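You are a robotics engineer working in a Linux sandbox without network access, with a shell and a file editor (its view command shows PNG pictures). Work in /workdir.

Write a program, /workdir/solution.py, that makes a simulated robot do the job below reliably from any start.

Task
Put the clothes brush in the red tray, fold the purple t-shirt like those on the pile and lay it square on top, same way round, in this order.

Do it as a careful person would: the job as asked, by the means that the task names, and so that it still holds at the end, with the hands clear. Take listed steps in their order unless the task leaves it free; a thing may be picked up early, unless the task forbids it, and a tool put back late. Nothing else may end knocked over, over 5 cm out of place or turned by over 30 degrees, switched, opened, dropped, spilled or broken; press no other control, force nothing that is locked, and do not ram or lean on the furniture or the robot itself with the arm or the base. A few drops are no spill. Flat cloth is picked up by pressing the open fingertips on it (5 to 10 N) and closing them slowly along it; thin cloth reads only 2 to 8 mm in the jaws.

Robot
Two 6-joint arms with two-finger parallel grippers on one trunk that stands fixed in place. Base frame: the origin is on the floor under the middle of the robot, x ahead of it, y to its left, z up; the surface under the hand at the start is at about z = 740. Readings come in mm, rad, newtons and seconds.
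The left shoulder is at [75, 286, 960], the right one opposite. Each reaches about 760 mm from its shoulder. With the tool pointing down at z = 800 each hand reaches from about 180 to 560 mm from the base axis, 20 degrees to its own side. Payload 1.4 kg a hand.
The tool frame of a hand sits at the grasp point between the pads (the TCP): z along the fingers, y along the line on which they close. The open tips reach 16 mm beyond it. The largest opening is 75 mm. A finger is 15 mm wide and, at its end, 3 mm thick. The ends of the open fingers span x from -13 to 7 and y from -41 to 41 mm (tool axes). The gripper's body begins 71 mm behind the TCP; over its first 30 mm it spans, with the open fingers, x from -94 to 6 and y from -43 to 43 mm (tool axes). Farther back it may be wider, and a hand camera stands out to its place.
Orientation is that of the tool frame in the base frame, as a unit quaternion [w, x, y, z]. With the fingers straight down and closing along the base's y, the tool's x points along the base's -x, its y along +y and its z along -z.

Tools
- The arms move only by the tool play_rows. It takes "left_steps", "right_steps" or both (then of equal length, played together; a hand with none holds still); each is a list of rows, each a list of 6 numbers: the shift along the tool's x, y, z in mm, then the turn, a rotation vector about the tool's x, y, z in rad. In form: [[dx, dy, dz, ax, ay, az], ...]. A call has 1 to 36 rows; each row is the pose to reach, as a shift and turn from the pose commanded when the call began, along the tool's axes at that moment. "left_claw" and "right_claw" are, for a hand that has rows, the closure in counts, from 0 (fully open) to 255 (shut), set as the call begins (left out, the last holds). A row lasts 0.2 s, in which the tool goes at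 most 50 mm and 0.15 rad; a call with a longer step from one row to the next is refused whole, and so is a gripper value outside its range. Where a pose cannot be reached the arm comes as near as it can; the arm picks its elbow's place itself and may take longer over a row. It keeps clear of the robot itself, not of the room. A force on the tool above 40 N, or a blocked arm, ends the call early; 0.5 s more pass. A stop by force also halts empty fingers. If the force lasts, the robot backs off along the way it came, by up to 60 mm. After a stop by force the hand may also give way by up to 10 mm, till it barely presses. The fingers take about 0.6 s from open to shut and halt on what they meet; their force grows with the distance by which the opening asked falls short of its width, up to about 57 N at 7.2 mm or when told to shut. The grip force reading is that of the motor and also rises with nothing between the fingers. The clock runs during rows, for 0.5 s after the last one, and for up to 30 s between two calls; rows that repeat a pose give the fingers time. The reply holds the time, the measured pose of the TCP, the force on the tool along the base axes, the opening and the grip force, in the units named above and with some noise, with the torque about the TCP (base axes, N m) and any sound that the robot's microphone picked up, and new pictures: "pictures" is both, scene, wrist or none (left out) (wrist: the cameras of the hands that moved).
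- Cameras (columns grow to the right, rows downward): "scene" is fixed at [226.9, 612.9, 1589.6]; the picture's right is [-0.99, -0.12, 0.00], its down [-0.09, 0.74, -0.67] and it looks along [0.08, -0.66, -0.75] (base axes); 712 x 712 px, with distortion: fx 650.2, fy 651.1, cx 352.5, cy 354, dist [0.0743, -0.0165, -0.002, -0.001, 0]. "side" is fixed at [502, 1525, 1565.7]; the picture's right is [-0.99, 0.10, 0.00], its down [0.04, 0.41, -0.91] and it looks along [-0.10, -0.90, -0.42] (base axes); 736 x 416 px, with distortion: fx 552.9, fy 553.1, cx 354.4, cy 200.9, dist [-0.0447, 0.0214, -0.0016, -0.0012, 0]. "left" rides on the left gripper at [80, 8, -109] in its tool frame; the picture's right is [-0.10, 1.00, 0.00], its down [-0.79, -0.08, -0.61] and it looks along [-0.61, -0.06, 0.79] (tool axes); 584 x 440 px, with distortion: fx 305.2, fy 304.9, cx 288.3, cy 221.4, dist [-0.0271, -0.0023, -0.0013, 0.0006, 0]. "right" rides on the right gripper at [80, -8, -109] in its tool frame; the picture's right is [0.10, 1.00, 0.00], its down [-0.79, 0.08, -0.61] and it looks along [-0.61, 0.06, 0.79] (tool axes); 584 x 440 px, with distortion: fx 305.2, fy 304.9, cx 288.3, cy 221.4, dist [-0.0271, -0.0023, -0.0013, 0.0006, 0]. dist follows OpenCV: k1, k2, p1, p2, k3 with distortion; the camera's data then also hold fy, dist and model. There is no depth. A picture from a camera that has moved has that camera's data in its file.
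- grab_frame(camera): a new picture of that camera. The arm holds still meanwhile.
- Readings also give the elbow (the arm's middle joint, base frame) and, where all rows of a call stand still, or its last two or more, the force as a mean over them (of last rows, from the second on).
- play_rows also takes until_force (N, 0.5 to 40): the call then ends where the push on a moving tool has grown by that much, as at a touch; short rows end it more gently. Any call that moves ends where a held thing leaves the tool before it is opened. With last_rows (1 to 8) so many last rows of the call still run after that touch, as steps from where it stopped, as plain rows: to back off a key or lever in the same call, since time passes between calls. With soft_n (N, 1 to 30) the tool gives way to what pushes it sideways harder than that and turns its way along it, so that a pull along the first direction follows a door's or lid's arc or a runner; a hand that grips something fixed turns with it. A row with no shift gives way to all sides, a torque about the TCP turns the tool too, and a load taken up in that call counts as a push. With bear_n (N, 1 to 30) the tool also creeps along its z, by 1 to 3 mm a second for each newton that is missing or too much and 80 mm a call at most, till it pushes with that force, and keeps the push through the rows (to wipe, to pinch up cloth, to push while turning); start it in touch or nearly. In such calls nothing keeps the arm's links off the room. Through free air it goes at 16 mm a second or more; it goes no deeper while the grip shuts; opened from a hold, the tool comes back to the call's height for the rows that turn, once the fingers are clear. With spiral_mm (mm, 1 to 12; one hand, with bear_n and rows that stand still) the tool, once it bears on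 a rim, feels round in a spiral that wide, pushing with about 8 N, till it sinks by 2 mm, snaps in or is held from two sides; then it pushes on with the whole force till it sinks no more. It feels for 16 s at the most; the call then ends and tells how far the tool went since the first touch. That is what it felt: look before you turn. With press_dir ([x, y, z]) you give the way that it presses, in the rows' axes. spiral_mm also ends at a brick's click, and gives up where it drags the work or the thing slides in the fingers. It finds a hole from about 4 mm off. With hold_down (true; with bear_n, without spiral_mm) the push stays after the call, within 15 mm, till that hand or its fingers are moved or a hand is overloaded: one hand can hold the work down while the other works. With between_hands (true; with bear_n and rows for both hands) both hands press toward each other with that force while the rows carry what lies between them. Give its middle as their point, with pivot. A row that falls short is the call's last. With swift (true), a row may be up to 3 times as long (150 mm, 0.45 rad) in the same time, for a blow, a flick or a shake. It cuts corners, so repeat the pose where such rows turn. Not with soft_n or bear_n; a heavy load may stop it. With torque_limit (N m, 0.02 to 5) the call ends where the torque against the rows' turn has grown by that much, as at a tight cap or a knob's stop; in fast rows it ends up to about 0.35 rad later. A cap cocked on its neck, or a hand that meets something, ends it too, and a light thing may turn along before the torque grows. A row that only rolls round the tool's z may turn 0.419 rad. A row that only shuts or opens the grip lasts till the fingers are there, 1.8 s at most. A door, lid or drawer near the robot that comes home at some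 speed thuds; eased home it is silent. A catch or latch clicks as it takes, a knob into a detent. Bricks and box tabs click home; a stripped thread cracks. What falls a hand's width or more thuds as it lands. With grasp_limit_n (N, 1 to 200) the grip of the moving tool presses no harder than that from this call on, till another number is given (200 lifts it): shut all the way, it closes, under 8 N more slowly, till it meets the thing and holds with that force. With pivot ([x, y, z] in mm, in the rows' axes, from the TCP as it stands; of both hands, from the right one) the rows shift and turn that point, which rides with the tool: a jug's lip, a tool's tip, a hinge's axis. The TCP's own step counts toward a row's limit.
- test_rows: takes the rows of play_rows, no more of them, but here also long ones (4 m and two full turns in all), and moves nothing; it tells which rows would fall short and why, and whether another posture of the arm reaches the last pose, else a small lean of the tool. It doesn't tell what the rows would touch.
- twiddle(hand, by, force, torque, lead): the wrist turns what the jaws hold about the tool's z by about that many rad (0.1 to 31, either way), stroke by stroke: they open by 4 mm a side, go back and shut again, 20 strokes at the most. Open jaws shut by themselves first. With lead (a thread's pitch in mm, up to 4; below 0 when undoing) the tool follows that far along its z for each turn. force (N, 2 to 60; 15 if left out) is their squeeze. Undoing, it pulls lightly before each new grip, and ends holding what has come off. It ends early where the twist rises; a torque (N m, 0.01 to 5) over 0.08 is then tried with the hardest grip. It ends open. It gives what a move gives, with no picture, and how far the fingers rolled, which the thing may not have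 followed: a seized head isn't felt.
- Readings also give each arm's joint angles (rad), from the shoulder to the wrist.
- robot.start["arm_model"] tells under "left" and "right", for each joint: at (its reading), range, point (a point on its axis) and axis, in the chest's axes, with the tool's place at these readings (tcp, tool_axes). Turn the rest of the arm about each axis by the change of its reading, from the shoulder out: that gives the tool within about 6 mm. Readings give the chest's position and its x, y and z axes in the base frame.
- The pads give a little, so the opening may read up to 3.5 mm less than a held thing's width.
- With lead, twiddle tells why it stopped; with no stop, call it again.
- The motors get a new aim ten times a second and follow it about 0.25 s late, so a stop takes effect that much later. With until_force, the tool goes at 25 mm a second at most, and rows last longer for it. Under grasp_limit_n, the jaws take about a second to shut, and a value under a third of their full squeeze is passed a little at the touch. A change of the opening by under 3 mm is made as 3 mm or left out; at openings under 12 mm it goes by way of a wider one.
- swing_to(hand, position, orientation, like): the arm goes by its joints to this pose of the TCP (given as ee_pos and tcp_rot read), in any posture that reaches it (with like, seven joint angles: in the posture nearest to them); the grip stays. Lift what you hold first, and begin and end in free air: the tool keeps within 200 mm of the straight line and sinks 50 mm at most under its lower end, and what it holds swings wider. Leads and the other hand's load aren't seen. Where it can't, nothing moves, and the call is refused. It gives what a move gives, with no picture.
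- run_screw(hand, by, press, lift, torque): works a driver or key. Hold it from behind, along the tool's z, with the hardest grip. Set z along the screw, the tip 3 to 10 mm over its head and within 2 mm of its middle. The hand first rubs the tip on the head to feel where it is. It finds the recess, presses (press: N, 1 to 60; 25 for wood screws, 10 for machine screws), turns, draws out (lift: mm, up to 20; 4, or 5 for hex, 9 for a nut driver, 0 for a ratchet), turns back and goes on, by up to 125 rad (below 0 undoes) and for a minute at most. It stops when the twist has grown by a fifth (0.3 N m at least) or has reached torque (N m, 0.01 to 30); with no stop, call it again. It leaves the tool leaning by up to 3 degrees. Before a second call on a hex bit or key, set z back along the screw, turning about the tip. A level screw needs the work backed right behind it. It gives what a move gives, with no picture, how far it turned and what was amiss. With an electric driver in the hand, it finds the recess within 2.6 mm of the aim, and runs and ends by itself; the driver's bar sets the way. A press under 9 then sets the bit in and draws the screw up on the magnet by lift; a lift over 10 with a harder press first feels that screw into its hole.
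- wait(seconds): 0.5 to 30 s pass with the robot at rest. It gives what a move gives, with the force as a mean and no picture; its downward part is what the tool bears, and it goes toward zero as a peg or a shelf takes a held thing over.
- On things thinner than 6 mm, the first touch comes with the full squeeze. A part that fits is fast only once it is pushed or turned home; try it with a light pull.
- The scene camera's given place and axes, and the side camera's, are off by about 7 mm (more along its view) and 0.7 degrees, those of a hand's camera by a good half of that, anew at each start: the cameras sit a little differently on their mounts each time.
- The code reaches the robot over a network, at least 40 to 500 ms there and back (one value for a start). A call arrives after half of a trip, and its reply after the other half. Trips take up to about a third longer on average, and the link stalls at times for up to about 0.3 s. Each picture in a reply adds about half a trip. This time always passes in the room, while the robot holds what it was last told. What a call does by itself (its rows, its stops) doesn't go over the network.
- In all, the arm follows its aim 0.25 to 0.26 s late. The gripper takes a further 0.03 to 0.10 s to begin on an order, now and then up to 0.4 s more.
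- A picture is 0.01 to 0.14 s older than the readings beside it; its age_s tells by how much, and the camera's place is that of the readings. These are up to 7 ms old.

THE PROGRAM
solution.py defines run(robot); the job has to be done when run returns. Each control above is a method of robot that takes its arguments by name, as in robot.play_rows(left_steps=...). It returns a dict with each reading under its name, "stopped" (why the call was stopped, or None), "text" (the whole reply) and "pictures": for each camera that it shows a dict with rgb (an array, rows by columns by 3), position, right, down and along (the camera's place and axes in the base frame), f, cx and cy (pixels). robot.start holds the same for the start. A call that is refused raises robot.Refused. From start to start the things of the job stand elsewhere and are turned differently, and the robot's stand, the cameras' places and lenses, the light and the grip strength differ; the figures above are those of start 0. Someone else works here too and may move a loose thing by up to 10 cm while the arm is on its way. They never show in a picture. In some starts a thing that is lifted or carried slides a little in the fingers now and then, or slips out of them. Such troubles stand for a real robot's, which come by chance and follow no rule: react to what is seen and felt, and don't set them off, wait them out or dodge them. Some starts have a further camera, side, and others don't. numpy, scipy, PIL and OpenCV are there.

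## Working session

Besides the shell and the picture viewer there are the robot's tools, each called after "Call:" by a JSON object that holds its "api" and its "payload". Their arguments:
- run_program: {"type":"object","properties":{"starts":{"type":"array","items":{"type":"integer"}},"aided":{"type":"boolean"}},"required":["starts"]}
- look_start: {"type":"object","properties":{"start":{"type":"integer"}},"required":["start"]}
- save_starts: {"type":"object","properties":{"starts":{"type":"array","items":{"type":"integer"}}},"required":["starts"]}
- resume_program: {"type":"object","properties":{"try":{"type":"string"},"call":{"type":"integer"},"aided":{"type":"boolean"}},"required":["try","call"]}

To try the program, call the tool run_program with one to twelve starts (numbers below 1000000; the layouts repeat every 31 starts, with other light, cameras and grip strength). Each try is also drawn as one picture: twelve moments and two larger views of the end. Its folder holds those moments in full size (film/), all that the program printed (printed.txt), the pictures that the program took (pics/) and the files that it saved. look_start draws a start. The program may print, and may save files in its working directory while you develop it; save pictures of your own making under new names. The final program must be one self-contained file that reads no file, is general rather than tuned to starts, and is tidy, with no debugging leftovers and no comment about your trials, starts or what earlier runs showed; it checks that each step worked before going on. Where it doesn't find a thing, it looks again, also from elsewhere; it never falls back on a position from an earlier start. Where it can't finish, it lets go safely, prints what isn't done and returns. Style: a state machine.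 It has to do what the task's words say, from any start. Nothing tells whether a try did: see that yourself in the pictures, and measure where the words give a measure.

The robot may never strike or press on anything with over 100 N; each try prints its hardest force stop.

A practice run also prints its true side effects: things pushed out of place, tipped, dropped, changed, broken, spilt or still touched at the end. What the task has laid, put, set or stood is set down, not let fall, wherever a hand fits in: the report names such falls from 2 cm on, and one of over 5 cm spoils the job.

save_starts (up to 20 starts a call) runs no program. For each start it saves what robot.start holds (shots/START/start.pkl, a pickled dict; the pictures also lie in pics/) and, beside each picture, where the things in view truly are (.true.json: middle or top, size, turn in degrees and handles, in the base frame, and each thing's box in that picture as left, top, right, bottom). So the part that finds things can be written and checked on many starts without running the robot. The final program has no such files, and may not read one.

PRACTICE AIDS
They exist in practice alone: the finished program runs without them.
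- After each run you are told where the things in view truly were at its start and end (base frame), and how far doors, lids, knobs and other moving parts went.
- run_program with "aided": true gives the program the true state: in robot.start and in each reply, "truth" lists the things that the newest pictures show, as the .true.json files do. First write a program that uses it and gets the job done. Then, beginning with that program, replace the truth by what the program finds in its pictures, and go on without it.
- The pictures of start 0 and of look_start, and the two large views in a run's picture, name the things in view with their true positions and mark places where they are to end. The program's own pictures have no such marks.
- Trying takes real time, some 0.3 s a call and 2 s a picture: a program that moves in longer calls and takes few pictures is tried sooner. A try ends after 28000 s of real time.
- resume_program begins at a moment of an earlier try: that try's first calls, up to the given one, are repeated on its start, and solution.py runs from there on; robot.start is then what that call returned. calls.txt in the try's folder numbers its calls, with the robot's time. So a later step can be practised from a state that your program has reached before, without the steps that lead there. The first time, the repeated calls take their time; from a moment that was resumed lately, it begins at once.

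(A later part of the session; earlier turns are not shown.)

```bash
cd /workdir; cat runs/047_start2147/printed.txt; echo ----; head -c 7000 runs/047_start2147/log.txt; echo; echo ----; cat runs/047_start2146/printed.txt; ls runs/047_start2147 runs/047_start2147/pics
```

```text
pass_brush: the brush has been moved
pass_brush: the move was stopped: stopped in row 7 (right hand): the held thing left the tool; the commanded pose is now the measured one
brush_to_tray: the brush has been moved
brush_to_tray: the brush has been moved
Done.
t 317.9
----
variant {} {'shirt': array([234.,  60.,   0.]), 'pile': array([ 452., -374.,   14.]), 'tray': array([365., 395.,   0.]), 'brush': array([ 720., -383.,   -1.])}
STATE calibrate 0.0 cpu 0.9
[1] move<travel<park<look rows=12 t=3.0 real=3 stop=None
    left tip [ 86.5 571.7 904.7] off [2.7 0.  0.5] lag [0. 0. 0.] rot [-0.1 -0.  -0.3] F [0.8, -1.2, 0.1] w 74.9 0.0
    right tip [  82.5 -572.5  906.6] off [-1.3 -0.7  2.4] lag [0. 0. 0.] rot [-0.   0.2  0.6] F [-0.1, -2.3, 0.4] w 74.9 0.0
find ['shirt'] [230.3  73.5  -0.5] 0.79
   truth clothes brush [720.0, -383.0, 757.0] -1.0 0
   truth shirt {'own_corners': [[234.0, 242.0, 742.0], [234.0, -122.0, 743.0], [621.0, -215.0, 743.0], [621.0, 334.0, 743.0]], 'corners': [[234.0, -122.0, 743.0], [621.0, -215.0, 743.0], [621.0, 334.0, 743.0], [234.0, 242.0, 742.0]], 'neck': [718.0, 60.0, 742.0], 'top_z': 747.0}
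   truth red tray [365.0, 395.0, 754.0] 0.0 0
[2] move<travel<gauge_wrist<calibrate rows=19 t=7.8 real=4 stop=None
    left tip [267.6  11.8 879.6] off [-2.2 -1.4 -1.6] lag [0. 0. 0.] rot [-0.1 -0.4 -0.1] F [-3.4, 2.1, -1.1] w 0.0 35.6
    right tip [  82.  -572.4  906.5] off [-1.7 -0.6  2.3] lag [0. 0. 0.] rot [0.  0.  0.2] F [0.4, -0.9, 0.2] w 0.0 39.4
[3] move<shift<gauge_wrist<calibrate rows=3 t=9.2 real=1 stop=None
    left tip [215.8  82.6 836.9] off [-0.4 -2.8  0.6] lag [0. 0. 0.] rot [0.2 0.2 0.1] F [1.5, -2.4, -1.3] w 0.0 35.0
[4] move<travel<touch<g rows=13 t=12.5 real=3 stop=None
    left tip [372.2 163.  781. ] off [1.2 0.7 2.2] lag [0. 0. 0.] rot [-0.3 -0.   0.1] F [0.4, -0.4, 1.4] w 0.0 35.1
[5] move<feel_down<touch<g rows=4 t=13.8 real=4 stop=None
    left tip [371.7 161.5 745.8] off [ 1.3 -0.9  4. ] lag [0. 0. 0.] rot [-0.3  0.1 -0.1] F [-2.0, 1.3, 1.7] w 0.0 36.4
[6] move<feel_down<touch<g rows=2 t=14.8 real=8 stop=None
    left tip [373.1 160.9 744.4] off [ 6.  -2.  14.6] lag [0. 0. 0.] rot [-0.2 -0.6 -0.2] F [0.8, -1.6, 7.4] w 0.0 35.5
[7] move<touch<g<calibrate rows=4 t=16.3 real=6 stop=None
    left tip [370.6 163.2 822. ] off [-0.4  0.9 -1.9] lag [0. 0. 0.] rot [ 0.5  0.3 -0.2] F [-0.6, -1.0, -1.1] w 0.0 35.2
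touch ('left', array([371.1, 162.4])) [365.7 412.6] [373.1 160.9 744.4]
[8] move<travel<touch<g rows=6 t=18.2 real=2 stop=None
    left tip [570.3 179.  777.8] off [-1.  -1.8  0.8] lag [0. 0. 0.] rot [-0.2  0.2  0.1] F [-4.8, 1.9, 1.7] w 0.0 35.7
[9] move<feel_down<touch<g rows=4 t=19.5 real=4 stop=None
    left tip [571.1 179.1 745. ] off [ 0.8 -1.7  5. ] lag [0. 0. 0.] rot [-0.2 -0.2  0. ] F [-2.2, 0.6, 2.4] w 0.0 35.4
[10] move<feel_down<touch<g rows=2 t=20.5 real=12 stop=None
    left tip [575.  179.6 743.9] off [10.3 -1.6 15.9] lag [0. 0. 0.] rot [ 0.6 -2.3  0.3] F [2.8, -1.6, 5.9] w 0.0 35.4
[11] move<touch<g<calibrate rows=4 t=22.0 real=11 stop=None
    left tip [568.7 180.8 818.2] off [-2.5  0.  -3.8] lag [0. 0. 0.] rot [0.5 0.1 0. ] F [-1.8, 1.3, -1.2] w 0.0 35.8
touch ('left', array([571.2, 180.7])) [256.1 454.9] [575.  179.6 743.9]
[12] move<travel<gauge_wrist<calibrate rows=26 t=27.9 real=7 stop=None
    left tip [ 84.1 574.4 901.6] off [ 0.3  2.6 -2.6] lag [0. 0. 0.] rot [ 0.2  0.3 -0.3] F [0.2, 2.1, 0.0] w 0.0 35.5
    right tip [269.5 107.3 884.2] off [-1.1 -1.9  3. ] lag [0. 0. 0.] rot [ 0.3 -0.2  0.5] F [-2.5, -3.3, 0.3] w 0.0 38.8
[13] move<shift<gauge_wrist<calibrate rows=3 t=29.3 real=2 stop=None
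    right tip [230.8  30.2 835. ] off [ 1.8  0.8 -1.3] lag [0. 0. 0.] rot [-0.2  0.2  0.2] F [3.0, 3.7, -0.5] w 0.0 39.5
[14] move<travel<touch<g rows=5 t=31.0 real=2 stop=None
    right tip [372.3 -17.9 775.5] off [ 2.7 -0.3 -1.5] lag [0. 0. 0.] rot [-0.1 -0.1  0.1] F [-2.0, -1.2, 1.3] w 0.0 39.0
[15] move<feel_down<touch<g rows=4 t=32.4 real=5 stop=None
    right tip [370.9 -17.2 743.2] off [1.8 1.2 3.2] lag [0. 0. 0.] rot [ 0.2 -0.4  0.1] F [-1.3, -0.2, 2.8] w 0.0 39.2
[16] move<feel_down<touch<g rows=2 t=33.3 real=11 stop=None
    right tip [372.3 -13.4 742.6] off [ 6.8  9.4 14.6] lag [0. 0. 0.] rot [ 1.9 -1.2  0.4] F [0.1, -0.7, 5.4] w 0.0 39.3
[17] move<touch<g<calibrate rows=4 t=34.8 real=9 stop=None
    right tip [366.6 -19.2 817.4] off [-3.  -1.6 -4.6] lag [0. 0. 0.] rot [0.3 0.7 0.3] F [0.4, 0.4, -2.0] w 0.0 39.3
touch ('right', array([369.6, -17.6])) [330.6 353. ] [372.3 -13.4 742.6]
[18] move<travel<touch<g rows=6 t=36.7 real=2 stop=None
    right tip [570.5 -45.4 780.7] off [ 1.  -6.2  2. ] lag [0. 0. 0.] rot [-0.1 -0.1 -0.1] F [1.8, 0.9, 0.7] w 0.0 39.2
[19] move<feel_down<touch<g rows=4 t=38.1 real=3 stop=None
    right tip [570.4 -42.1 748. ] off [ 1.7 -2.3  6.4] lag [0. 0. 0.] rot [ 0.1 -0.4  0.1] F [1.4, 0.6, 0.6] w 0.0 39.4
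[20] move<feel_down<touch<g rows=2 t=39.0 real=8 stop=None
    right tip [573.8 -38.7 744.9] off [ 9.9  4.7 15.3] lag [0. 0. 0.] rot [ 1.4 -1.8  0.4] F [4.0, 2.4, 4.6] w 0.0 39.5
[21] move<touch<g<calibrate rows=4 t=40.7 real=8 stop=None
    right tip [568.7 -39.7 818.6] off [-0.7 -0.4 -5.1] lag [0. 0. 0.] rot [0.1 0.4 0.3] F [8.0, 1.4, -0.5] w 0.0 39.0
touch ('right', array([569.5, -39.3])) [227.5 370.2] [573.8 -38.7 744.9]
calib [3.2 0.3 4.9] [-0.3  0.2  0.3] {'left': array([-0.5, -0. ,  0. ]), 'right': array([0.3, 0. , 0. ])} {'left': array([ 1.1, -0.1, -2.7]), 'right': array([-1.5, -1.4, -1.2])}
STATE find_brush 40.7 cpu 2.2
[22] move<travel<park<look rows=23 t=46.0 real=6 stop=None
    right tip [  84.6 -574.5  903.8] off [ 0.8 -2.8 -0.5] lag [0. 0. 0.] rot [ 0.  -0.3  0.2] F [-0.3, -1.9, 0.8] w 0.0 39.5
find ['brush'] [ 718.5 -378.7   -0.4] 1.0
find ['tray'] [366.8 393.9  -0.1] 1.0
find ['pile'] [ 450.5 -370.8   15.6] 0.87
find ['shirt'] [234.9  64.6  -0.6] 1.0
   truth clothes brush [720.0, -383.0, 757.0] -1.0 0
   truth shirt {'own_corners': [[239.0, 244.0, 742.0], [239.0, -118.0, 742.0], [619.0, -211.0, 742.0], [621.0, 334.0, 741.0]], 'corners': [[239.0, -118.0, 742.0], [619.0, -211.0, 742.0], [621.0, 334.0, 741.0], [239.0, 244.0, 742.0]], 'neck': [719.0, 61.0, 742.0], 'top_z': 747.0}
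   truth red tray [365.0, 395.0, 754.0] 0.0 0
   truth folded purple t-shirt [452.0, -374.0, 771.0] 14.0 0
   truth folded purple t-shirt [451.0, -364.0, 750.0] 12.0 0
STATE pass_brush 46.0 cpu 2.7
[23] move<travel<take_brush<pass_brush rows=19 t=51.0 real=5 stop=None
    right tip [ 678.5 -378.3  799.4] off [-4.4  0.1 -4.6] lag [0. 0. 0.] rot [0.2 0.5 0.1] F [-3.7, 0.7, 0.8] w 74.9 0.0
has_moved ('brush',) True
TROUBLE pass_brush the brush has been moved
STATE let_go 51.0 cpu 2.9
[24] grip<open_hands<let_go<g rows=1 t=52.1 real=1 stop=None
    left tip [ 83.6 572.8 901.2] off [-0.2  1.  -3.1] lag [0. 0. 0.] rot [-0.1 -0.  -0.3] F [0.0, -0.3, -0.3] w 22.0 0.1
[25] move<rise<let_go<g rows=6 t=53.9 real=2 stop=None
    right tip [ 649.4 -376.1  925.5] off [ 4.6 -1.2 -5.1] lag [ 4.4 -0.1  2.3] rot [ 0.   0.6 -0.1] F [0.3, 0.5, -2.1] w 74.9 0.0
[26] move<travel<park<let_go rows=17 t=57.9 real=4 stop=None
    right tip [  89.7 -574.4  905.8] off [ 6.  -2.7  1.5] lag [0. 0. 0.] rot [-0.1 -0.3  0.8] F [0.8, -2.9, 0.5] w 74.9 0.0
STATE find_brush 57.9 cpu 2.9
find ['
----
pass_brush: a finger came down on the brush
pass_brush: a finger came down on the brush
Done.
t 255.7
runs/047_start2147:
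calls.txt
film
film.png
log.txt
pics
printed.txt
solution.py
top0.pkl

runs/047_start2147/pics:
000_left.json
000_left.png
000_right.json
000_right.png
000_scene.json
000_scene.png
000_side.json
000_side.png
002_scene.json
002_scene.png
004_left.json
004_left.png
011_scene.json
011_scene.png
017_scene.json
017_scene.png
021_right.json
021_right.png
027_scene.json
027_scene.png
033_scene.json
033_scene.png
037_scene.json
037_scene.png
039_scene.json
039_scene.png
044_scene.json
044_scene.png
047_scene.json
047_scene.png
053_scene.json
053_scene.png
056_scene.json
056_scene.png
057_right.json
057_right.png
068_scene.json
068_scene.png
071_scene.json
071_scene.png
072_right.json
072_right.png
083_scene.json
083_scene.png
085_scene.json
085_scene.png
086_left.json
086_left.png
089_scene.json
089_scene.png
091_scene.json
091_scene.png
092_left.json
092_left.png
095_scene.json
095_scene.png
097_scene.json
097_scene.png
098_left.json
098_left.png
105_scene.json
105_scene.png
110_scene.json
110_scene.png
111_scene.json
111_scene.png
113_scene.json
113_scene.png
121_scene.json
121_scene.png
123_scene.json
123_scene.png
132_scene.json
132_scene.png
134_scene.json
134_scene.png
143_scene.json
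143_scene.png
145_scene.json
145_scene.png
154_scene.json
154_scene.png
156_scene.json
156_scene.png
183_right.json
183_right.png
184_side.json
184_side.png
186_scene.json
186_scene.png
188_scene.json
188_scene.png
195_scene.json
195_scene.png
196_scene.json
196_scene.png
```

```bash
cd /workdir; cat src/2_sight.py; cat dev/hook.py | head -120
```

```text
# ---------------------------------------------------------------- sight

PURPLE, RED, WOOD = 43.0, -4.0, -57.0
WORK_AREA = np.array([[150.0, -780.0], [900.0, 640.0]])


def prism(length, width, corner, heights):
    """Vertices of an upright block with rounded corners."""
    ring = [np.array([np.sign(c) * (length / 2 - corner), np.sign(s) * (width / 2 - corner)])
            + corner * np.array([c, s])
            for c, s in ((np.cos(a), np.sin(a)) for a in np.radians(np.arange(11.25, 360, 22.5)))]
    return np.array([[*point, z] for z in heights for point in ring])


BRUSH = prism(130, 44, 20, (TABLE + 15, BRUSH_TOP + 1))
TRAY = prism(190, 110, 0, (TABLE, TABLE + 28))
PILE = prism(227, 201, 38, (TABLE + 8, PILE_TOP - 3)) @ turn("z", 1.5) + (-1.6, -0.7, 0)
STACK = np.r_[PILE, prism(230, 203, 30, (PILE_TOP + 19,)) + (-6, 0, 0)]
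FINGERS = np.array([(x, side * y, z) for xs, y, z in (((6, -6), 2, 16), ((7, -34), 11, -29))
                    for x in xs for side in (1, -1)], float)
NECK = 484.0
HALF_SHIRT = [(0, 182), (293, 183), (279, 219), (378, 280), (388, 273), (460, 146),
              (490, 74), (502, 59), (488, 38), (NECK, 0)]
STRIP_WIDTH = 176.0
HALF_STRIP = [(0, STRIP_WIDTH / 2 - 6), (470, STRIP_WIDTH / 2 + 6)] + HALF_SHIRT[-4:]


def garment(left, right):
    """A flat outline from its two halves, each given from the hem to the neck."""
    return np.array([(u, v, CLOTH) for u, v in left] + [(u, -v, CLOTH) for u, v in right[-2::-1]])


SHIRT = garment(HALF_SHIRT, HALF_SHIRT)
ONE_SIDE_FOLDED = {1: garment(HALF_STRIP, HALF_SHIRT), -1: garment(HALF_SHIRT, HALF_STRIP)}
STRIP = garment(HALF_STRIP, HALF_STRIP)


def evenly(polygon):
    """Points 4 mm apart along a polygon's edge."""
    ring = np.r_[polygon, polygon[:1]]
    run = np.r_[0, np.cumsum(np.linalg.norm(np.diff(ring, axis=0), axis=1))]
    marks = np.arange(0, min(run[-1], 8000), 4.0)
    return np.c_[np.interp(marks, run, ring[:, 0]), np.interp(marks, run, ring[:, 1])]


def gaps_to(polygon, points):
    """Distance of each point from the edge of a polygon."""
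    edges = np.roll(polygon, -1, axis=0) - polygon
    offsets = points[:, None] - polygon
    share = np.clip((offsets * edges).sum(2) / ((edges ** 2).sum(1) + 1e-9), 0, 1)
    return np.linalg.norm(offsets - share[..., None] * edges, axis=2).min(1)


class View:
    """A picture with its camera, corrected by a shift (mm) and a rotation vector (rad)."""

    def __init__(self, picture, correction):
        self.picture = picture
        self.eye = np.asarray(picture["position"]) + correction[:3]
        self.axes = Rotation.from_rotvec(correction[3:]).apply(
            np.array([picture["right"], picture["down"], picture["along"]]))
        self.lens = np.array([[picture["f"], 0, picture["cx"]],
                              [0, picture.get("fy", picture["f"]), picture["cy"]], [0, 0, 1.0]])
        self.distortion = np.asarray(picture.get("dist", np.zeros(5)), float)
        self.tint = None

    def pixels(self, points):
        seen = (np.reshape(points, (-1, 3)) - self.eye) @ self.axes.T
        flat = cv2.projectPoints(seen, np.zeros(3), np.zeros(3), self.lens, self.distortion)[0]
        return flat.reshape(*np.shape(points)[:-1], 2)

    def onto(self, pixels, height):
        """Where the rays through these pixels meet a level plane."""
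        flat = cv2.undistortPoints(np.reshape(pixels, (-1, 1, 2)).astype(float),
                                   self.lens, self.distortion)[:, 0]
        rays = np.c_[flat, np.ones(len(flat))] @ self.axes
        return self.eye[:2] + rays[:, :2] * (height - self.eye[2]) / np.minimum(rays[:, 2:], -1e-3)

    def sample(self, layer, points):
        where = self.pixels(points).astype(np.float32)
        return cv2.remap(layer, where[..., 0], where[..., 1], cv2.INTER_LINEAR)

    def strength(self, hue):
        """How strongly each pixel has this hue, taking the table's colour as grey."""
        if self.tint is None:
            light = np.log(cv2.GaussianBlur(self.picture["rgb"].astype(np.float32), (0, 0), 0.7) + 6)
            light[..., ::2] -= light[..., 1:2]
            grid = np.stack(np.meshgrid(np.arange(200, 800, 15.0), np.arange(-650, 550, 15.0), TABLE), -1)
            table = self.sample(light, grid[:, :, 0]).reshape(-1, 3)
            table = table[table[:, 1] > 1]
            grey = np.median(table[table[:, 1] > np.median(table[:, 1])], axis=0)
            self.tint = (light - grey)[..., ::2]
        axes = turn("z", hue)[:2, :2].astype(np.float32)
        along, aside = np.moveaxis(self.tint @ axes, -1, 0)
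        return along * (abs(aside) < 0.4 * along)

    def outlines(self, hue, height):
        """The outlines of this hue in the work area, as points 4 mm apart at a height."""
        mask = (self.strength(hue) > 0.22).astype(np.uint8)
        mask = cv2.morphologyEx(mask, cv2.MORPH_OPEN, np.ones((3, 3), np.uint8))
        mask = cv2.resize(mask, None, fx=2, fy=2, interpolation=cv2.INTER_NEAREST)
        found = []
        for contour in cv2.findContours(mask, cv2.RETR_EXTERNAL, cv2.CHAIN_APPROX_NONE)[0]:
            if len(contour) < 100:
                continue
            points = self.onto(contour[:, 0] / 2 - 0.25, height)
            points = cv2.blur(np.r_[points[-4:], points, points[:4]], (1, 9))[4:-4]
            middle = points.mean(0)
            if np.all(middle > WORK_AREA[0]) and np.all(middle < WORK_AREA[1]):
                found.append(evenly(points))
        return found

    def silhouette(self, shape, spot, height):
        """The outline that a shape at a spot shows, cast onto a level plane."""
        points = shape @ turn("z", spot[2]).T + [spot[0], spot[1], 0]
        scale = (self.eye[2] - height) / (self.eye[2] - points[:, 2:])
        cast = self.eye[:2] + (points[:, :2] - self.eye[:2]) * scale
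        if np.ptp(shape[:, 2]) == 0:
            return cast
        return cast[cv2.convexHull(cast.astype(np.float32), returnPoints=False)[:, 0]]

    def in_frame(self, points, height):
        where = self.pixels(np.c_[points, np.full(len(points), height)])
        return np.all((where > 3) & (where < np.array(self.picture["rgb"].shape[1::-1]) - 4), axis=1)

    def match(self, shape, outline, height, guess):
        """Fit a shape to an outline; gives the spot and the share of its edge that bears it out."""
        spot = np.asarray(guess, float)
        soft = not any(shape is crisp for crisp in (BRUSH, TRAY, SHIRT))
        for slack in (15.0, 7.0 if soft and shape is not PILE else 3.0):
            spot = spot + least_squares(
                lambda step: gaps_to(self.silhouette(shape, spot + step, height), outline), np.zeros(3),
                loss="cauchy", f_scale=slack, xtol=1e-2, ftol=1e-3, max_nfev=25).x
        edge = evenly(self.silhouette(shape, spot, height))
        shown = edge[self.in_frame(edge, height)]
        met = cKDTree(outline).query(shown)[0] < (12 if soft else 7)
        return spot, met.sum() / max(len(shown), 0.55 * len(edge))

    def find(self, shape, hue, need, hint=None):
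        """The spot of a thing of known shape and hue, or None if too little of its edge shows."""
        height = shape[:, 2].mean()
        full = cv2.contourArea(cv2.convexHull(shape[:, :2].astype(np.float32)))
        best = None
        for outline in self.outlines(hue, height):
            moments = cv2.moments(outline.astype(np.float32))
            guesses = [] if hint is None or cKDTree(outline).query(hint[:2])[0] > 250 else [hint]
            whole = self.in_frame(outline, height)
            if 0.3 * full < moments["m00"] < 2.2 * full:
                middle = np.array([moments["m10"], moments["m01"]]) / moments["m00"]
                heading = bearing((moments["mu20"] - moments["mu02"], 2 * moments["mu11"])) / 2
                guess = np.r_[middle - 0.8 * shape[:, :2].mean(0), 0 if hue == PURPLE else heading]
                guesses.append(guess)
                if not whole.all():
                    guesses.append(guess + np.r_[0.5 * (outline[~whole].mean(0) - middle), 0])
            for guess in guesses if whole.sum() > 20 else ():
                spot, share = self.match(shape, outline[whole], height, guess)
                if share > need:
                    best, need = spot, share
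        return best

    def cloth_edges(self):
        """Points on the edges of all purple cloth, as if it lay flat on the table."""
        outlines = [points[self.in_frame(points, CLOTH)] for points in self.outlines(PURPLE, CLOTH)]
        return np.concatenate(outlines or [np.zeros((0, 2))])

    def measure_open_side(self, shirt, side):
        """The shirt's spot from the collar and the side that still lies flat."""
        edge = self.cloth_edges()
        near = gaps_to(self.silhouette(SHIRT, shirt, CLOTH), edge) < 40
        edge = edge[near & (side * local(shirt, edge)[:, 1] > -30)]
        if len(edge) < 100:
            return shirt
        spot = self.match(SHIRT, edge, CLOTH, shirt)[0]
        return np.r_[at(shirt, 0, local(shirt, spot)[1]), spot[2]]

    def measure_strip(self, strip):
        """The folded strip's spot and mean width, from its two flanks and its two ends."""
        edge = self.cloth_edges()
        half_thickness = 4 + np.clip(local(strip, edge)[:, :1], 0, NECK) / 60
        u, v = local(strip, edge + (self.eye[:2] - edge) * half_thickness / (self.eye[2] - CLOTH)).T
        flanks = []
        for side in (1, -1):
            flank = abs(side * v - STRIP_WIDTH / 2) < 36
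            bands = {mark: side * v[flank & (abs(u - mark) < 15)] for mark in range(35, 440, 25)}
            marks = [(mark, side * np.percentile(band, 25)) for mark, band in bands.items() if len(band) > 3]
            if len(marks) < 5:
                return strip, STRIP_WIDTH
            flanks.append(np.polyfit(*np.transpose(marks), 1))
        slope, aside = np.mean(flanks, axis=0)
        ends = [u[(abs(u - end) < 25) & (abs(v) < half)] - end for end, half in ((0, 70), (NECK, 30))]
        ahead = np.mean([np.median(end) for end in ends if len(end) > 8] or [0])
        return (np.r_[at(strip, ahead, aside), strip[2] + bearing((1, slope))],
                np.polyval(flanks[0] - flanks[1], NECK / 2))

    def overhang(self, shape, spot):
        """How far purple cloth shows beyond a shape at a spot."""
        height = shape[:, 2].mean()
        edge = self.silhouette(shape, spot, height).astype(np.float32)
        return max((-cv2.pointPolygonTest(edge, (float(x), float(y)), True)
                    for outline in self.outlines(PURPLE, height) for x, y in outline), default=np.inf)

    def shows_shift(self, earlier, shape, hue, spot):
        """Whether the thing's hue shows near its spot where an earlier view had none."""
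        height, ticks = shape[:, 2].mean(), np.arange(-260.0, 261.0, 4)
        middle = at(spot, *shape[:, :2].mean(0))
        grid = np.stack(np.meshgrid(middle[0] + ticks, middle[1] + ticks, height), -1)[:, :, 0]
        before = cv2.dilate(earlier.sample(earlier.strength(hue), grid), np.ones((5, 5), np.uint8))
        new = (self.sample(self.strength(hue), grid) > 0.3) & (before < 0.2)
        points = grid[cv2.erode(new.astype(np.uint8), np.ones((2, 2), np.uint8)) > 0][:, :2]
        edge = self.silhouette(shape, spot, height).astype(np.float32)
        outside = [-cv2.pointPolygonTest(edge, (float(x), float(y)), True) for x, y in points]
        return sum(6 < gap < 110 for gap in outside) > 12

    def find_fingertips(self, pose):
        """The pixel of the shut fingers' end in front of the shirt, or None."""
        tip, search, size = tip_of(pose), 38, 17
        sight = (tip - self.eye) / np.linalg.norm(tip - self.eye)
        across = np.cross(sight, UP) / np.linalg.norm(np.cross(sight, UP))
        plane = np.array([across, np.cross(sight, across)])
        ticks = np.arange(-search - size, search + size + 1.0)
        purple = self.sample(self.strength(PURPLE), tip + np.stack(np.meshgrid(ticks, ticks), -1) @ plane)
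        wedge = np.zeros((2 * size + 1,) * 2, np.float32)
        corners = (FINGERS - TIP) @ pose[1].T @ plane.T + size
        cv2.fillConvexPoly(wedge, cv2.convexHull(np.round(corners * 16).astype(np.int32)), 1.0, shift=4)
        if np.mean(purple > 0.3) < 0.2:
            return None
        cover = np.clip((0.9 - purple / np.median(purple[purple > 0.3])) / 0.35, 0, 1).astype(np.float32)
        misfit = cv2.matchTemplate(cover, cv2.GaussianBlur(wedge, (0, 0), 1.5), cv2.TM_SQDIFF) / wedge.size
        least, _, where, _ = cv2.minMaxLoc(misfit)
        return self.pixels(tip + (np.array(where) - search) @ plane) if least < 0.04 else None


def hand_camera(picture, hand, reading, wrist_error, offset):
    """The view of a hand's camera, from where it truly is when the arm reads this pose."""
    rotation = wrist_axes(hand, reading) @ wrist_error
    swing = np.cross(rotation, picture["position"] - tip_of(reading))
    return View(picture, np.r_[tip_error(hand, reading, wrist_error) + offset + swing, rotation])


def measure_wrist(picture, hand, reading, shirt):
    """How far the wrist's joints lie from their readings (rad), by the flat shirt's edge; or None."""
    view = View(picture, np.zeros(6))
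    edge = view.silhouette(SHIRT, shirt, CLOTH)
    seen = max(view.outlines(PURPLE, CLOTH), key=len, default=None)
    if seen is None:
        return None
    pixels = view.pixels(np.c_[seen, np.full(len(seen), CLOTH)])
    aside, below = (pixels - view.pixels(tip_of(reading))).T / picture["f"]
    beside_gripper = below < np.minimum(1.3 * abs(aside) - 0.08, 0.45)
    pixels = pixels[beside_gripper & view.in_frame(seen, CLOTH) & (gaps_to(edge, seen) < 90)][::2]
    if len(pixels) < 80:
        return None
    spread = np.r_[np.full(3, np.radians(2.5)), 18, 18, 6]

    def misfit(values):
        trial = hand_camera(picture, hand, reading, *np.split(values * spread, 2))
        return np.r_[3 * values, gaps_to(edge, trial.onto(pixels, CLOTH))]

    values = np.zeros(6)
    for slack in (30, 10, 3):
        values = least_squares(misfit, values, loss="cauchy", f_scale=slack).x
    return (values * spread)[:3] if np.mean(misfit(values)[6:] < 3) > 0.6 and max(abs(values)) < 5 else None


def showing_pose(hand, point, eye):
    """A pose with the fingertips on the cloth, turned so that the camera sees them."""
    def merit(option):
        pose = option[0]
        return min(sight_clearance(eye, tip_of(pose), hand, pose)[0], 45) - option[1]

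    options = [(tips_at(point, CLOTH, facing(azimuth(hand, point) + swing, lean, roll)),
                0.3 * (abs(lean) + abs(roll)) + 0.03 * abs(swing))
               for swing, lean, roll in itertools.product((-60, -30, 0, 30, 60), (-15, 0, 15, 30), (-24, -12, 0, 12, 24))]
    return max((option for option in options if leeway(hand, option[0], (-15, 80)) > 6
                and (option[0][0] + option[0][1] @ HAND_CAMERA)[0] > 200), key=merit)[0]


def hem_viewpoint(hand, shirt, height):
    """A pose from which the hand's camera sees the whole hem and both flanks of the flat shirt."""
    poses = [tips_at(at(shirt, 40, SIDE[hand] * v), TABLE + height, facing(SIDE[hand] * 17, -10))
             for v in range(-60, 100, 12)]
    return next((pose for pose in poses if leeway(hand, pose) > 4), poses[-1])


def reconcile(touches):
    """The camera's correction and each hand's level offset that best explain where fingertips were seen."""
    spread = np.r_[np.full(3, 6.0), np.full(3, np.radians(0.45)), np.full(4, 1.5)]

    def unpack(values):
        values = values * spread
        return values[:6], dict(zip(HANDS, values[6:].reshape(2, 2)))

    def misfit(values):
        correction, offsets = unpack(values)
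        gaps = [View(picture, correction).onto(pixel, CLOTH + 4)[0] - tip[:2] - offsets[hand]
                for hand, picture, pixel, tip in touches]
        return np.r_[values, np.ravel(gaps) / 1.5]

    return unpack(least_squares(misfit, np.zeros(10), loss="soft_l1", f_scale=2).x)
# development hooks: logging and truth
import sys,os,time,pickle,json,traceback
sys.path.insert(0,'/workdir/dev')
from layouts import layout
np.set_printoptions(precision=1,suppress=True,linewidth=200)
_f=open('log.txt','w',buffering=1)
def log(*a): print(*a,file=_f)
def startno(): return int(os.getcwd().split('start')[-1].split('_')[0])
def truths(i):
    o=layout(i);s=o['shirt']['neck']
    return dict(shirt=np.array([s[0]-484,s[1],0]),**{k:np.array([*o[k]['centre'][:2],o[k]['yaw']+90]) for k in ('pile','tray','brush')})
_play=Arms.play;_n=[0]
def _logged(self,way,claw=None,**k):
    t=time.time();fr=sys._getframe(1);who=[]
    while fr and len(who)<6:
        if fr.f_code.co_name not in('<genexpr>','run','_logged'):who.append(fr.f_code.co_name)
        fr=fr.f_back
    try: return _play(self,way,claw,**k)
    finally:
        r=self.reply;_n[0]+=1
        log(f'[{_n[0]}] {"<".join(who[:4])} rows={len(next(iter(way.values())))} t={r["t"]} real={time.time()-t:.0f} stop={r["stopped"]}')
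        for h in way:
            p,R=self.pose(h)
            log('   ',h,'tip',tip_of((p,R)),'off',-self.miss(h),'lag',self.lag[h],'rot',np.degrees(Rotation.from_matrix(R@self.aim[h][1].T).as_rotvec()),'F',r[h+'_contact_force'],'w',self.opening(h),r[h+'_grasp_force'])
        for l in r['text'].split('\n'):
            if not l.startswith(('t:','left_','right_','chest')) and l.strip() and 'joints allow' not in l and 'stops so far' not in l: log('    >',l)
Arms.play=_logged
THINGS={'brush':(BRUSH,WOOD),'tray':(TRAY,RED),'shirt':(SHIRT,PURPLE),'pile':(PILE,PURPLE)}
NAMES=dict(brush=BRUSH,tray=TRAY,pile=PILE,shirt=SHIRT,strip=STRIP,stack=STACK,onceL=ONE_SIDE_FOLDED[1],onceR=ONE_SIDE_FOLDED[-1])
_find=View.find
def _lfind(self,shape,hue,need,hint=None):
    self.share=0;s=_find(self,shape,hue,need,hint);log('find',[k for k,v in NAMES.items() if v is shape],s,round(self.share,2));return s
View.find=_lfind
_match=View.match
def _lmatch(self,*a):
    r=_match(self,*a);self.share=max(getattr(self,'share',0),r[1]);return r
View.match=_lmatch
def truefit(pic,T,names=('shirt','tray','brush')):
    v=View(pic,np.zeros(6));px={}
    for k in names:
        sh,hue=THINGS[k];h=sh[:,2].mean();sp=_find(v,sh,hue,.3)
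        if sp is None or apart(sp,T[k])>45:continue
        o=np.concatenate(v.outlines(hue,h));o=o[gaps_to(v.silhouette(sh,sp,h),o)<7]
        px[k]=v.pixels(np.c_[o,np.full(len(o),h)])
    sc=np.r_[7,7,7,[np.radians(.5)]*3]
    def f(c):
        w=View(pic,c*sc)
        return np.concatenate([c*4]+[gaps_to(w.silhouette(THINGS[k][0],T[k],THINGS[k][0][:,2].mean()),w.onto(p,THINGS[k][0][:,2].mean())) for k,p in px.items()])
    return least_squares(f,np.zeros(6),loss='soft_l1',f_scale=3).x*sc

def _wrap(cls,name,after=None):
    f=getattr(cls,name)
    def g(self,*a,**k):
        if cls is Job and not a:log('STATE',name,self.arms.reply['t'],'cpu %.1f'%time.process_time())
        try:r=f(self,*a,**k)
        except Trouble as e:
            if cls is Job and not a:log('TROUBLE',name,e)
            raise
        if after:after(self,a,r)
        return r
    g.__name__=name;setattr(cls,name,g)
def _truth(self,a=None,r=None):
    for t in getattr(self,'last_truth',[]):
        if 'shirt' in t['name'] and 'neck' in t:log('   truth shirt',{k:t[k] for k in ('own_corners','corners','neck','top_z')})
        elif 'centre' in t:log('   truth',t['name'],t['centre'],t['yaw']+90,t.get('tilt'))
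def _glance(self):
    r=self.robot.grab_frame(camera='scene');self.last_truth=r.get('truth',[]);return View(r['pictures']['scene'],self.correction)
Job.glance=_glance
for _s in [k for k,v in vars(Job).items() if callable(v) and v.__code__.co_argcount==1 and k not in('__init__','glance','other_views','run','look','check_unmoved','set_down','open_hands','rise') and not k.startswith('check_cloth')]:_wrap(Job,_s)
_look=Job.look
def _llook(self,*n,**k):
    try:_look(self,*n,**k)
    finally:_truth(self)
Job.look=_llook
_cal=Job.calibrate
def calibrate(s):
    r=_cal(s);log('calib',s.correction[:3],np.degrees(s.correction[3:]),s.arms.offset,{h:np.degrees(e) for h,e in s.arms.wrist_error.items()});return r
Job.calibrate=calibrate
_wrap(Job,'centred_on_brush',lambda s,a,r:log('centred',a[0],r[0]-a[1][0]))
_wrap(View,'overhang',lambda s,a,r:log('overhang',r))
_wrap(Job,'touch',lambda s,a,r:log('touch',a,r[2],r[3]))
_wrap(Job,'has_moved',lambda s,a,r:log('has_moved',a[1:],r))
_wrap(View,'measure_strip',lambda s,a,r:log('measure',r))
def closeups(job,spot):
    A=job.arms
    for back,z,lean in ((95,1040,8),(70,1030,8),(50,1020,8),(30,1000,5)):
        P=(np.r_[at(spot,-back),z],facing(spot[2],lean))
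        if leeway('right',P)>3:break
    A.travel({'right':[P]},hold=1,claw=OPEN)
    r=job.robot.grab_frame(camera='right');job.last_truth=r.get('truth',[]);_truth(job)
    pic=r['pictures']['right'];pose=A.reading('right');rot=wrist_axes('right',pose)@A.wrist_error['right']
    c=np.r_[A.error('right',pose)+np.cross(rot,pic['position']-tip_of(pose)),rot]
    pickle.dump(dict(pic=pic,c=c,spot=spot,truth=job.last_truth),open('top%d.pkl'%len(glob.glob('top*.pkl')),'wb'))
    if 'side' in job.robot.start['pictures']:job.robot.grab_frame(camera='side')
    A.park()
import glob
```

```bash
cd /workdir; awk '/STATE find_brush 57.9/,/STATE find_flat_shirt/' runs/047_start2147/log.txt | grep -v "truth shirt\|truth folded\|truth red\|find \['tray\|find \['pile\|find \['shirt" | cut -c1-190
```

```text
STATE find_brush 57.9 cpu 2.9
find ['brush'] [ 803.6 -354.8   -1.4] 1.0
   truth clothes brush [806.0, -359.0, 757.0] -1.0 0
STATE turn_brush 57.9 cpu 3.5
[27] move<travel<turn_brush<g rows=24 t=64.0 real=6 stop=None
    right tip [ 767.3 -387.4  802.3] off [-3.4  2.6  2.4] lag [0. 0. 0.] rot [-0.2  0.1 -0.3] F [-9.7, -0.2, 1.1] w 0.0 36.8
has_moved ('brush',) False
[28] move<turn_brush<g<<module> rows=4 t=65.6 real=2 stop=None
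    right tip [ 781.3 -391.6  776.6] off [10.6 -1.6 21.7] lag [ 3.4 -2.6 -1.2] rot [-0.3 -2.6 -0.2] F [-4.6, 0.1, 3.5] w 0.0 37.1
[29] move<turn_brush<g<<module> rows=7 t=67.6 real=3 stop=None
    right tip [ 742.6 -349.9  776.8] off [16.2 -8.8 21.9] lag [ 3.4 -2.6 -1.2] rot [-0.7 -3.9 -0.3] F [4.3, -1.4, 1.5] w 0.0 36.8
[30] move<turn_brush<g<<module> rows=6 t=69.3 real=2 stop=None
    right tip [ 696.1 -339.5  856.3] off [ 4.6 -0.5 -3.6] lag [ 3.4 -2.6 -1.2] rot [ 0.1 -0.   0.3] F [6.0, -0.1, -1.0] w 0.0 36.7
STATE find_brush 69.3 cpu 3.7
[31] move<travel<park<look rows=22 t=74.3 real=6 stop=None
    right tip [  82.7 -572.7  905.3] off [-1.1 -1.   1.1] lag [0. 0. 0.] rot [-0.2  0.4  0.4] F [0.2, -0.3, 1.1] w 0.0 37.1
find ['brush'] [ 774.2 -317.7   -1.1] 1.0
   truth clothes brush [776.0, -321.0, 757.0] -1.0 0
STATE pass_brush 74.3 cpu 4.3
[32] move<travel<take_brush<pass_brush rows=22 t=80.1 real=5 stop=None
    right tip [ 743.5 -316.6  810. ] off [2.4 0.5 3.7] lag [0. 0. 0.] rot [-0.  -0.2  0.3] F [-11.5, -0.2, 0.7] w 74.9 0.0
has_moved ('brush',) False
find ['brush'] [ 788.3 -319.8   -2.5] 1.0
centred right [-0.  -0.3  0. ]
[33] move<take_brush<pass_brush<g rows=4 t=81.8 real=1 stop=None
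    right tip [ 740.4 -316.8  759.9] off [-0.7  0.6  3.6] lag [-2.4 -0.5 -1.8] rot [-0.  -0.3  0.3] F [-9.0, 0.9, 2.3] w 74.9 0.1
[34] grip<take_brush<pass_brush<g rows=1 t=83.3 real=2 stop=None
    right tip [ 741.2 -317.3  760.1] off [0.1 0.1 3.8] lag [-2.4 -0.5 -1.8] rot [ 0.  -0.6  0.2] F [-1.3, 0.2, 1.0] w 43.2 53.8
[35] move<shift<pass_brush<g rows=3 t=84.8 real=2 stop=None
    right tip [ 731.4 -318.2  776.8] off [ -9.6  -0.8 -14.5] lag [-2.4 -0.5 -1.8] rot [0.2 1.7 0.1] F [10.2, 0.3, -2.3] w 43.2 54.0
[36] move<pass_brush<g<<module> rows=20 t=86.6 real=2 stop=stopped in row 7 (right hand): the held thing left the tool; the commanded pose is now the measured one
    right tip [ 664.4 -160.3  789.6] off [ 263.6 -215.3   -3.7] lag [-2.4 -0.5 12.6] rot [0. 0. 0.] F [-1.4, -0.8, 0.6] w 0.0 41.4
    > stopped in row 7 (right hand): the held thing left the tool; the commanded pose is now the measured one
TROUBLE pass_brush the move was stopped: stopped in row 7 (right hand): the held thing left the tool; the commanded pose is now the measured one
STATE let_go 86.6 cpu 4.7
[37] grip<open_hands<let_go<g rows=1 t=87.6 real=2 stop=None
    right tip [ 664.3 -159.8  789.6] off [ 263.6 -214.8   -3.7] lag [-2.4 -0.5 12.6] rot [0.1 0.  0.2] F [1.4, 0.6, 0.3] w 22.0 0.0
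[38] move<rise<let_go<g rows=6 t=89.4 real=2 stop=None
    right tip [ 626.4 -168.   928. ] off [-3.9 -0.2  8.4] lag [-2.4 -0.5 12.6] rot [-0.2  0.4  0.1] F [2.0, 1.5, -0.5] w 22.0 0.1
[39] move<travel<park<let_go rows=21 t=94.2 real=4 stop=None
    right tip [  84.1 -574.1  903.4] off [ 0.3 -2.4 -0.8] lag [0. 0. 0.] rot [-0.2 -0.1 -0.3] F [0.3, -0.6, 0.2] w 22.0 0.1
STATE find_brush 95.0 cpu 4.7
find ['brush'] [ 726.3 -222.9    1.4] 1.0
   truth clothes brush [728.0, -226.0, 757.0] 1.0 0
STATE pass_brush 95.0 cpu 5.1
[40] move<travel<take_brush<pass_brush rows=24 t=100.9 real=5 stop=None
    right tip [ 735.5 -223.2  811.7] off [-2.7 -0.6  5.4] lag [0. 0. 0.] rot [-0.   0.2  0.1] F [-8.5, -1.0, -0.4] w 74.9 0.1
has_moved ('brush',) False
find ['brush'] [ 739.1 -222.8   -0.5] 1.0
centred right [0.  0.2 0. ]
[41] move<take_brush<pass_brush<g rows=4 t=102.6 real=1 stop=None
    right tip [ 741.  -220.2  761. ] off [2.8 2.2 4.7] lag [ 2.7  0.6 -2.7] rot [-0.  -0.4  0.1] F [3.8, 0.4, -0.2] w 74.9 0.1
[42] grip<take_brush<pass_brush<g rows=1 t=104.1 real=2 stop=None
    right tip [ 741.  -221.4  759.2] off [2.8 1.  2.9] lag [ 2.7  0.6 -2.7] rot [ 0.1 -0.5  0.1] F [2.4, -1.1, 1.5] w 42.8 54.0
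[43] move<shift<pass_brush<g rows=3 t=105.3 real=2 stop=None
    right tip [ 734.8 -222.1  776.2] off [ -3.4   0.3 -15.1] lag [ 2.7  0.6 -2.7] rot [-0.2  1.3  0.1] F [2.8, 0.0, -1.9] w 42.8 53.5
[44] move<pass_brush<g<<module> rows=17 t=109.3 real=7 stop=None
    right tip [401.6  53.7 800.6] off [ 0.8 -1.3  7.3] lag [ 2.7  0.6 12.4] rot [-0.7  1.   0.3] F [2.2, 3.9, -1.7] w 42.8 53.7
[45] move<set_brush_down<pass_brush<g rows=5 t=110.9 real=6 stop=None
    right tip [403.8  58.2 761.5] off [3.  3.2 4.4] lag [1.9 2.  0. ] rot [0.4 0.  0.3] F [-2.0, -3.0, 3.0] w 42.8 53.7
[46] grip<set_brush_down<pass_brush<g rows=1 t=112.2 real=4 stop=None
    right tip [404.9  58.1 762.2] off [4.1 3.1 5.1] lag [1.9 2.  0. ] rot [ 0.5 -0.   0.1] F [-0.2, -0.5, 0.7] w 61.9 0.1
[47] move<shift<set_brush_down<pass_brush rows=5 t=113.8 real=1 stop=None
    right tip [403.5  55.8 881.9] off [ 2.7  0.8 -5.2] lag [1.9 2.  0. ] rot [-0.2  0.4  0.2] F [-0.2, -0.4, -2.4] w 61.9 0.0
STATE find_brush 113.8 cpu 5.4
[48] move<travel<park<look rows=23 t=119.0 real=4 stop=None
    right tip [  86.5 -572.5  903.7] off [ 2.7 -0.8 -0.5] lag [0. 0. 0.] rot [-0.1  0.3 -0.1] F [1.2, -2.3, -0.5] w 61.9 0.0
find ['brush'] [394.2  46.6  26.8] 0.63
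   truth clothes brush [393.0, 47.0, 760.0] 26.0 0
STATE brush_to_tray 119.0 cpu 5.9
[49] move<travel<take_brush<brush_to_tray rows=20 t=124.1 real=4 stop=None
    left tip [390.9  50.2 802.3] off [-3.3  3.6 -0.7] lag [0. 0. 0.] rot [ 0.2  0.2 -0. ] F [-3.6, 2.3, 1.1] w 74.9 0.0
has_moved ('brush',) False
find ['brush'] [384.3 352.   -0.2] 0.51
TROUBLE brush_to_tray the brush has been moved
STATE let_go 124.1 cpu 6.1
[50] move<rise<let_go<g rows=6 t=126.4 real=2 stop=None
    left tip [363.3  70.4 926.3] off [ 0.3 -0.8 -6. ] lag [ 3.3 -3.6  0.4] rot [ 0.3  0.3 -0.5] F [2.0, -2.5, -1.4] w 74.9 0.1
[51] move<travel<park<let_go rows=17 t=130.4 real=3 stop=None
    left tip [ 84.6 572.8 902.7] off [ 0.8  1.1 -1.5] lag [0. 0. 0.] rot [-0.2  0.5 -0.2] F [0.3, 2.7, 1.2] w 74.9 0.1
STATE find_brush 130.4 cpu 6.2
find ['brush'] [394.4  46.7  27.1] 0.58
   truth clothes brush [393.0, 47.0, 760.0] 26.0 0
STATE brush_to_tray 130.4 cpu 6.5
[52] move<travel<take_brush<brush_to_tray rows=20 t=135.5 real=4 stop=None
    left tip [389.1  49.5 801.3] off [-5.3  2.8 -1.7] lag [0. 0. 0.] rot [ 0.2  0.2 -0.7] F [-0.5, 1.1, 1.7] w 74.9 0.0
has_moved ('brush',) False
find ['brush'] [384.1 352.9  -0.6] 0.5
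TROUBLE brush_to_tray the brush has been moved
STATE let_go 135.5 cpu 6.7
[53] move<rise<let_go<g rows=6 t=137.6 real=2 stop=None
    left tip [362.2  70.3 924.2] off [ 1.  -0.4 -7.1] lag [ 5.3 -2.8  0.9] rot [ 0.3  0.4 -0.5] F [-0.1, 0.1, -1.4] w 74.9 0.1
[54] move<travel<park<let_go rows=17 t=141.6 real=3 stop=None
    left tip [ 85.7 571.8 900.5] off [ 2.   0.  -3.8] lag [0. 0. 0.] rot [-0.4  0.3 -0.3] F [0.1, 2.7, 1.1] w 74.9 0.1
STATE find_brush 141.6 cpu 6.8
find ['brush'] [394.5  46.6  26.7] 0.68
   truth clothes brush [393.0, 47.0, 760.0] 26.0 0
STATE brush_to_tray 141.6 cpu 7.2
[55] move<travel<take_brush<brush_to_tray rows=20 t=146.7 real=4 stop=None
    left tip [389.1  48.2 801.2] off [-5.4  1.6 -1.8] lag [0. 0. 0.] rot [ 0.2  0.2 -0.3] F [-4.1, 3.0, 0.2] w 74.9 0.1
has_moved ('brush',) False
find ['brush'] None 0.49
centred left [0. 0. 0.]
[56] move<take_brush<brush_to_tray<g rows=4 t=148.5 real=1 stop=None
    left tip [398.   43.9 755. ] off [ 3.5 -2.7  2. ] lag [ 5.4 -1.6  0.9] rot [-0.2 -0.3 -0.3] F [-0.4, 0.7, 0.3] w 74.9 0.0
[57] move<shift<settle<take_brush rows=1 t=149.2 real=2 stop=None
    left tip [393.7  47.6 750.3] off [-0.8  1.  -2.7] lag [3.6 2.  0.9] rot [ 0.2  0.3 -0.3] F [1.2, -1.2, -0.1] w 74.9 0.0
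[58] grip<take_brush<brush_to_tray<g rows=1 t=150.9 real=8 stop=None
    left tip [393.2  48.  749.5] off [-1.3  1.4 -3.5] lag [3.6 2.  0.9] rot [ 0.1  0.1 -0.3] F [-0.4, 0.1, 0.4] w 42.8 54.0
[59] move<shift<brush_to_tray<g rows=3 t=152.1 real=5 stop=None
    left tip [393.2  49.6 787.3] off [-1.3  3.  -7.7] lag [3.6 2.  0.9] rot [ 0.4  0.4 -0.3] F [3.2, -2.7, -1.0] w 42.8 53.6
[60] move<brush_to_tray<g<<module> rows=14 t=155.5 real=6 stop=None
    left tip [370.7 394.5 794.8] off [4.  0.6 3.3] lag [3.6 2.  8.6] rot [ 0.2  0.5 -0.1] F [2.6, 0.5, -1.3] w 42.8 53.8
has_moved ('tray',) False
[61] move<set_brush_down<brush_to_tray<g rows=5 t=157.2 real=3 stop=None
    left tip [367.3 395.7 750. ] off [0.6 1.8 2.5] lag [-0.4  1.4  0. ] rot [ 0.5 -0.2 -0.1] F [-0.3, -0.3, 3.3] w 42.8 54.2
[62] grip<set_brush_down<brush_to_tray<g rows=1 t=158.2 real=1 stop=None
    left tip [366.8 395.4 749.1] off [0.  1.5 1.7] lag [-0.4  1.4  0. ] rot [ 0.2 -0.  -0.1] F [-0.4, 0.8, 0.9] w 61.6 0.0
[63] move<shift<set_brush_down<brush_to_tray rows=5 t=159.8 real=2 stop=None
    left tip [365.4 395.1 871.6] off [-1.4  1.2 -5.9] lag [-0.4  1.4  0. ] rot [ 0.2  0.3 -0.1] F [-1.7, 0.4, -1.6] w 61.6 0.1
STATE find_brush 159.8 cpu 7.6
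[64] move<travel<park<look rows=11 t=162.5 real=3 stop=None
    left tip [ 84.6 575.7 902.1] off [ 0.9  4.  -2.1] lag [0. 0. 0.] rot [-0.1  0.2 -0.6] F [-0.1, 2.4, 0.2] w 61.6 0.0
find ['brush'] [366.9 389.2   3.1] 1.0
   truth clothes brush [368.0, 393.0, 761.0] 3.0 0
STATE find_flat_shirt 162.5 cpu 8.1
```

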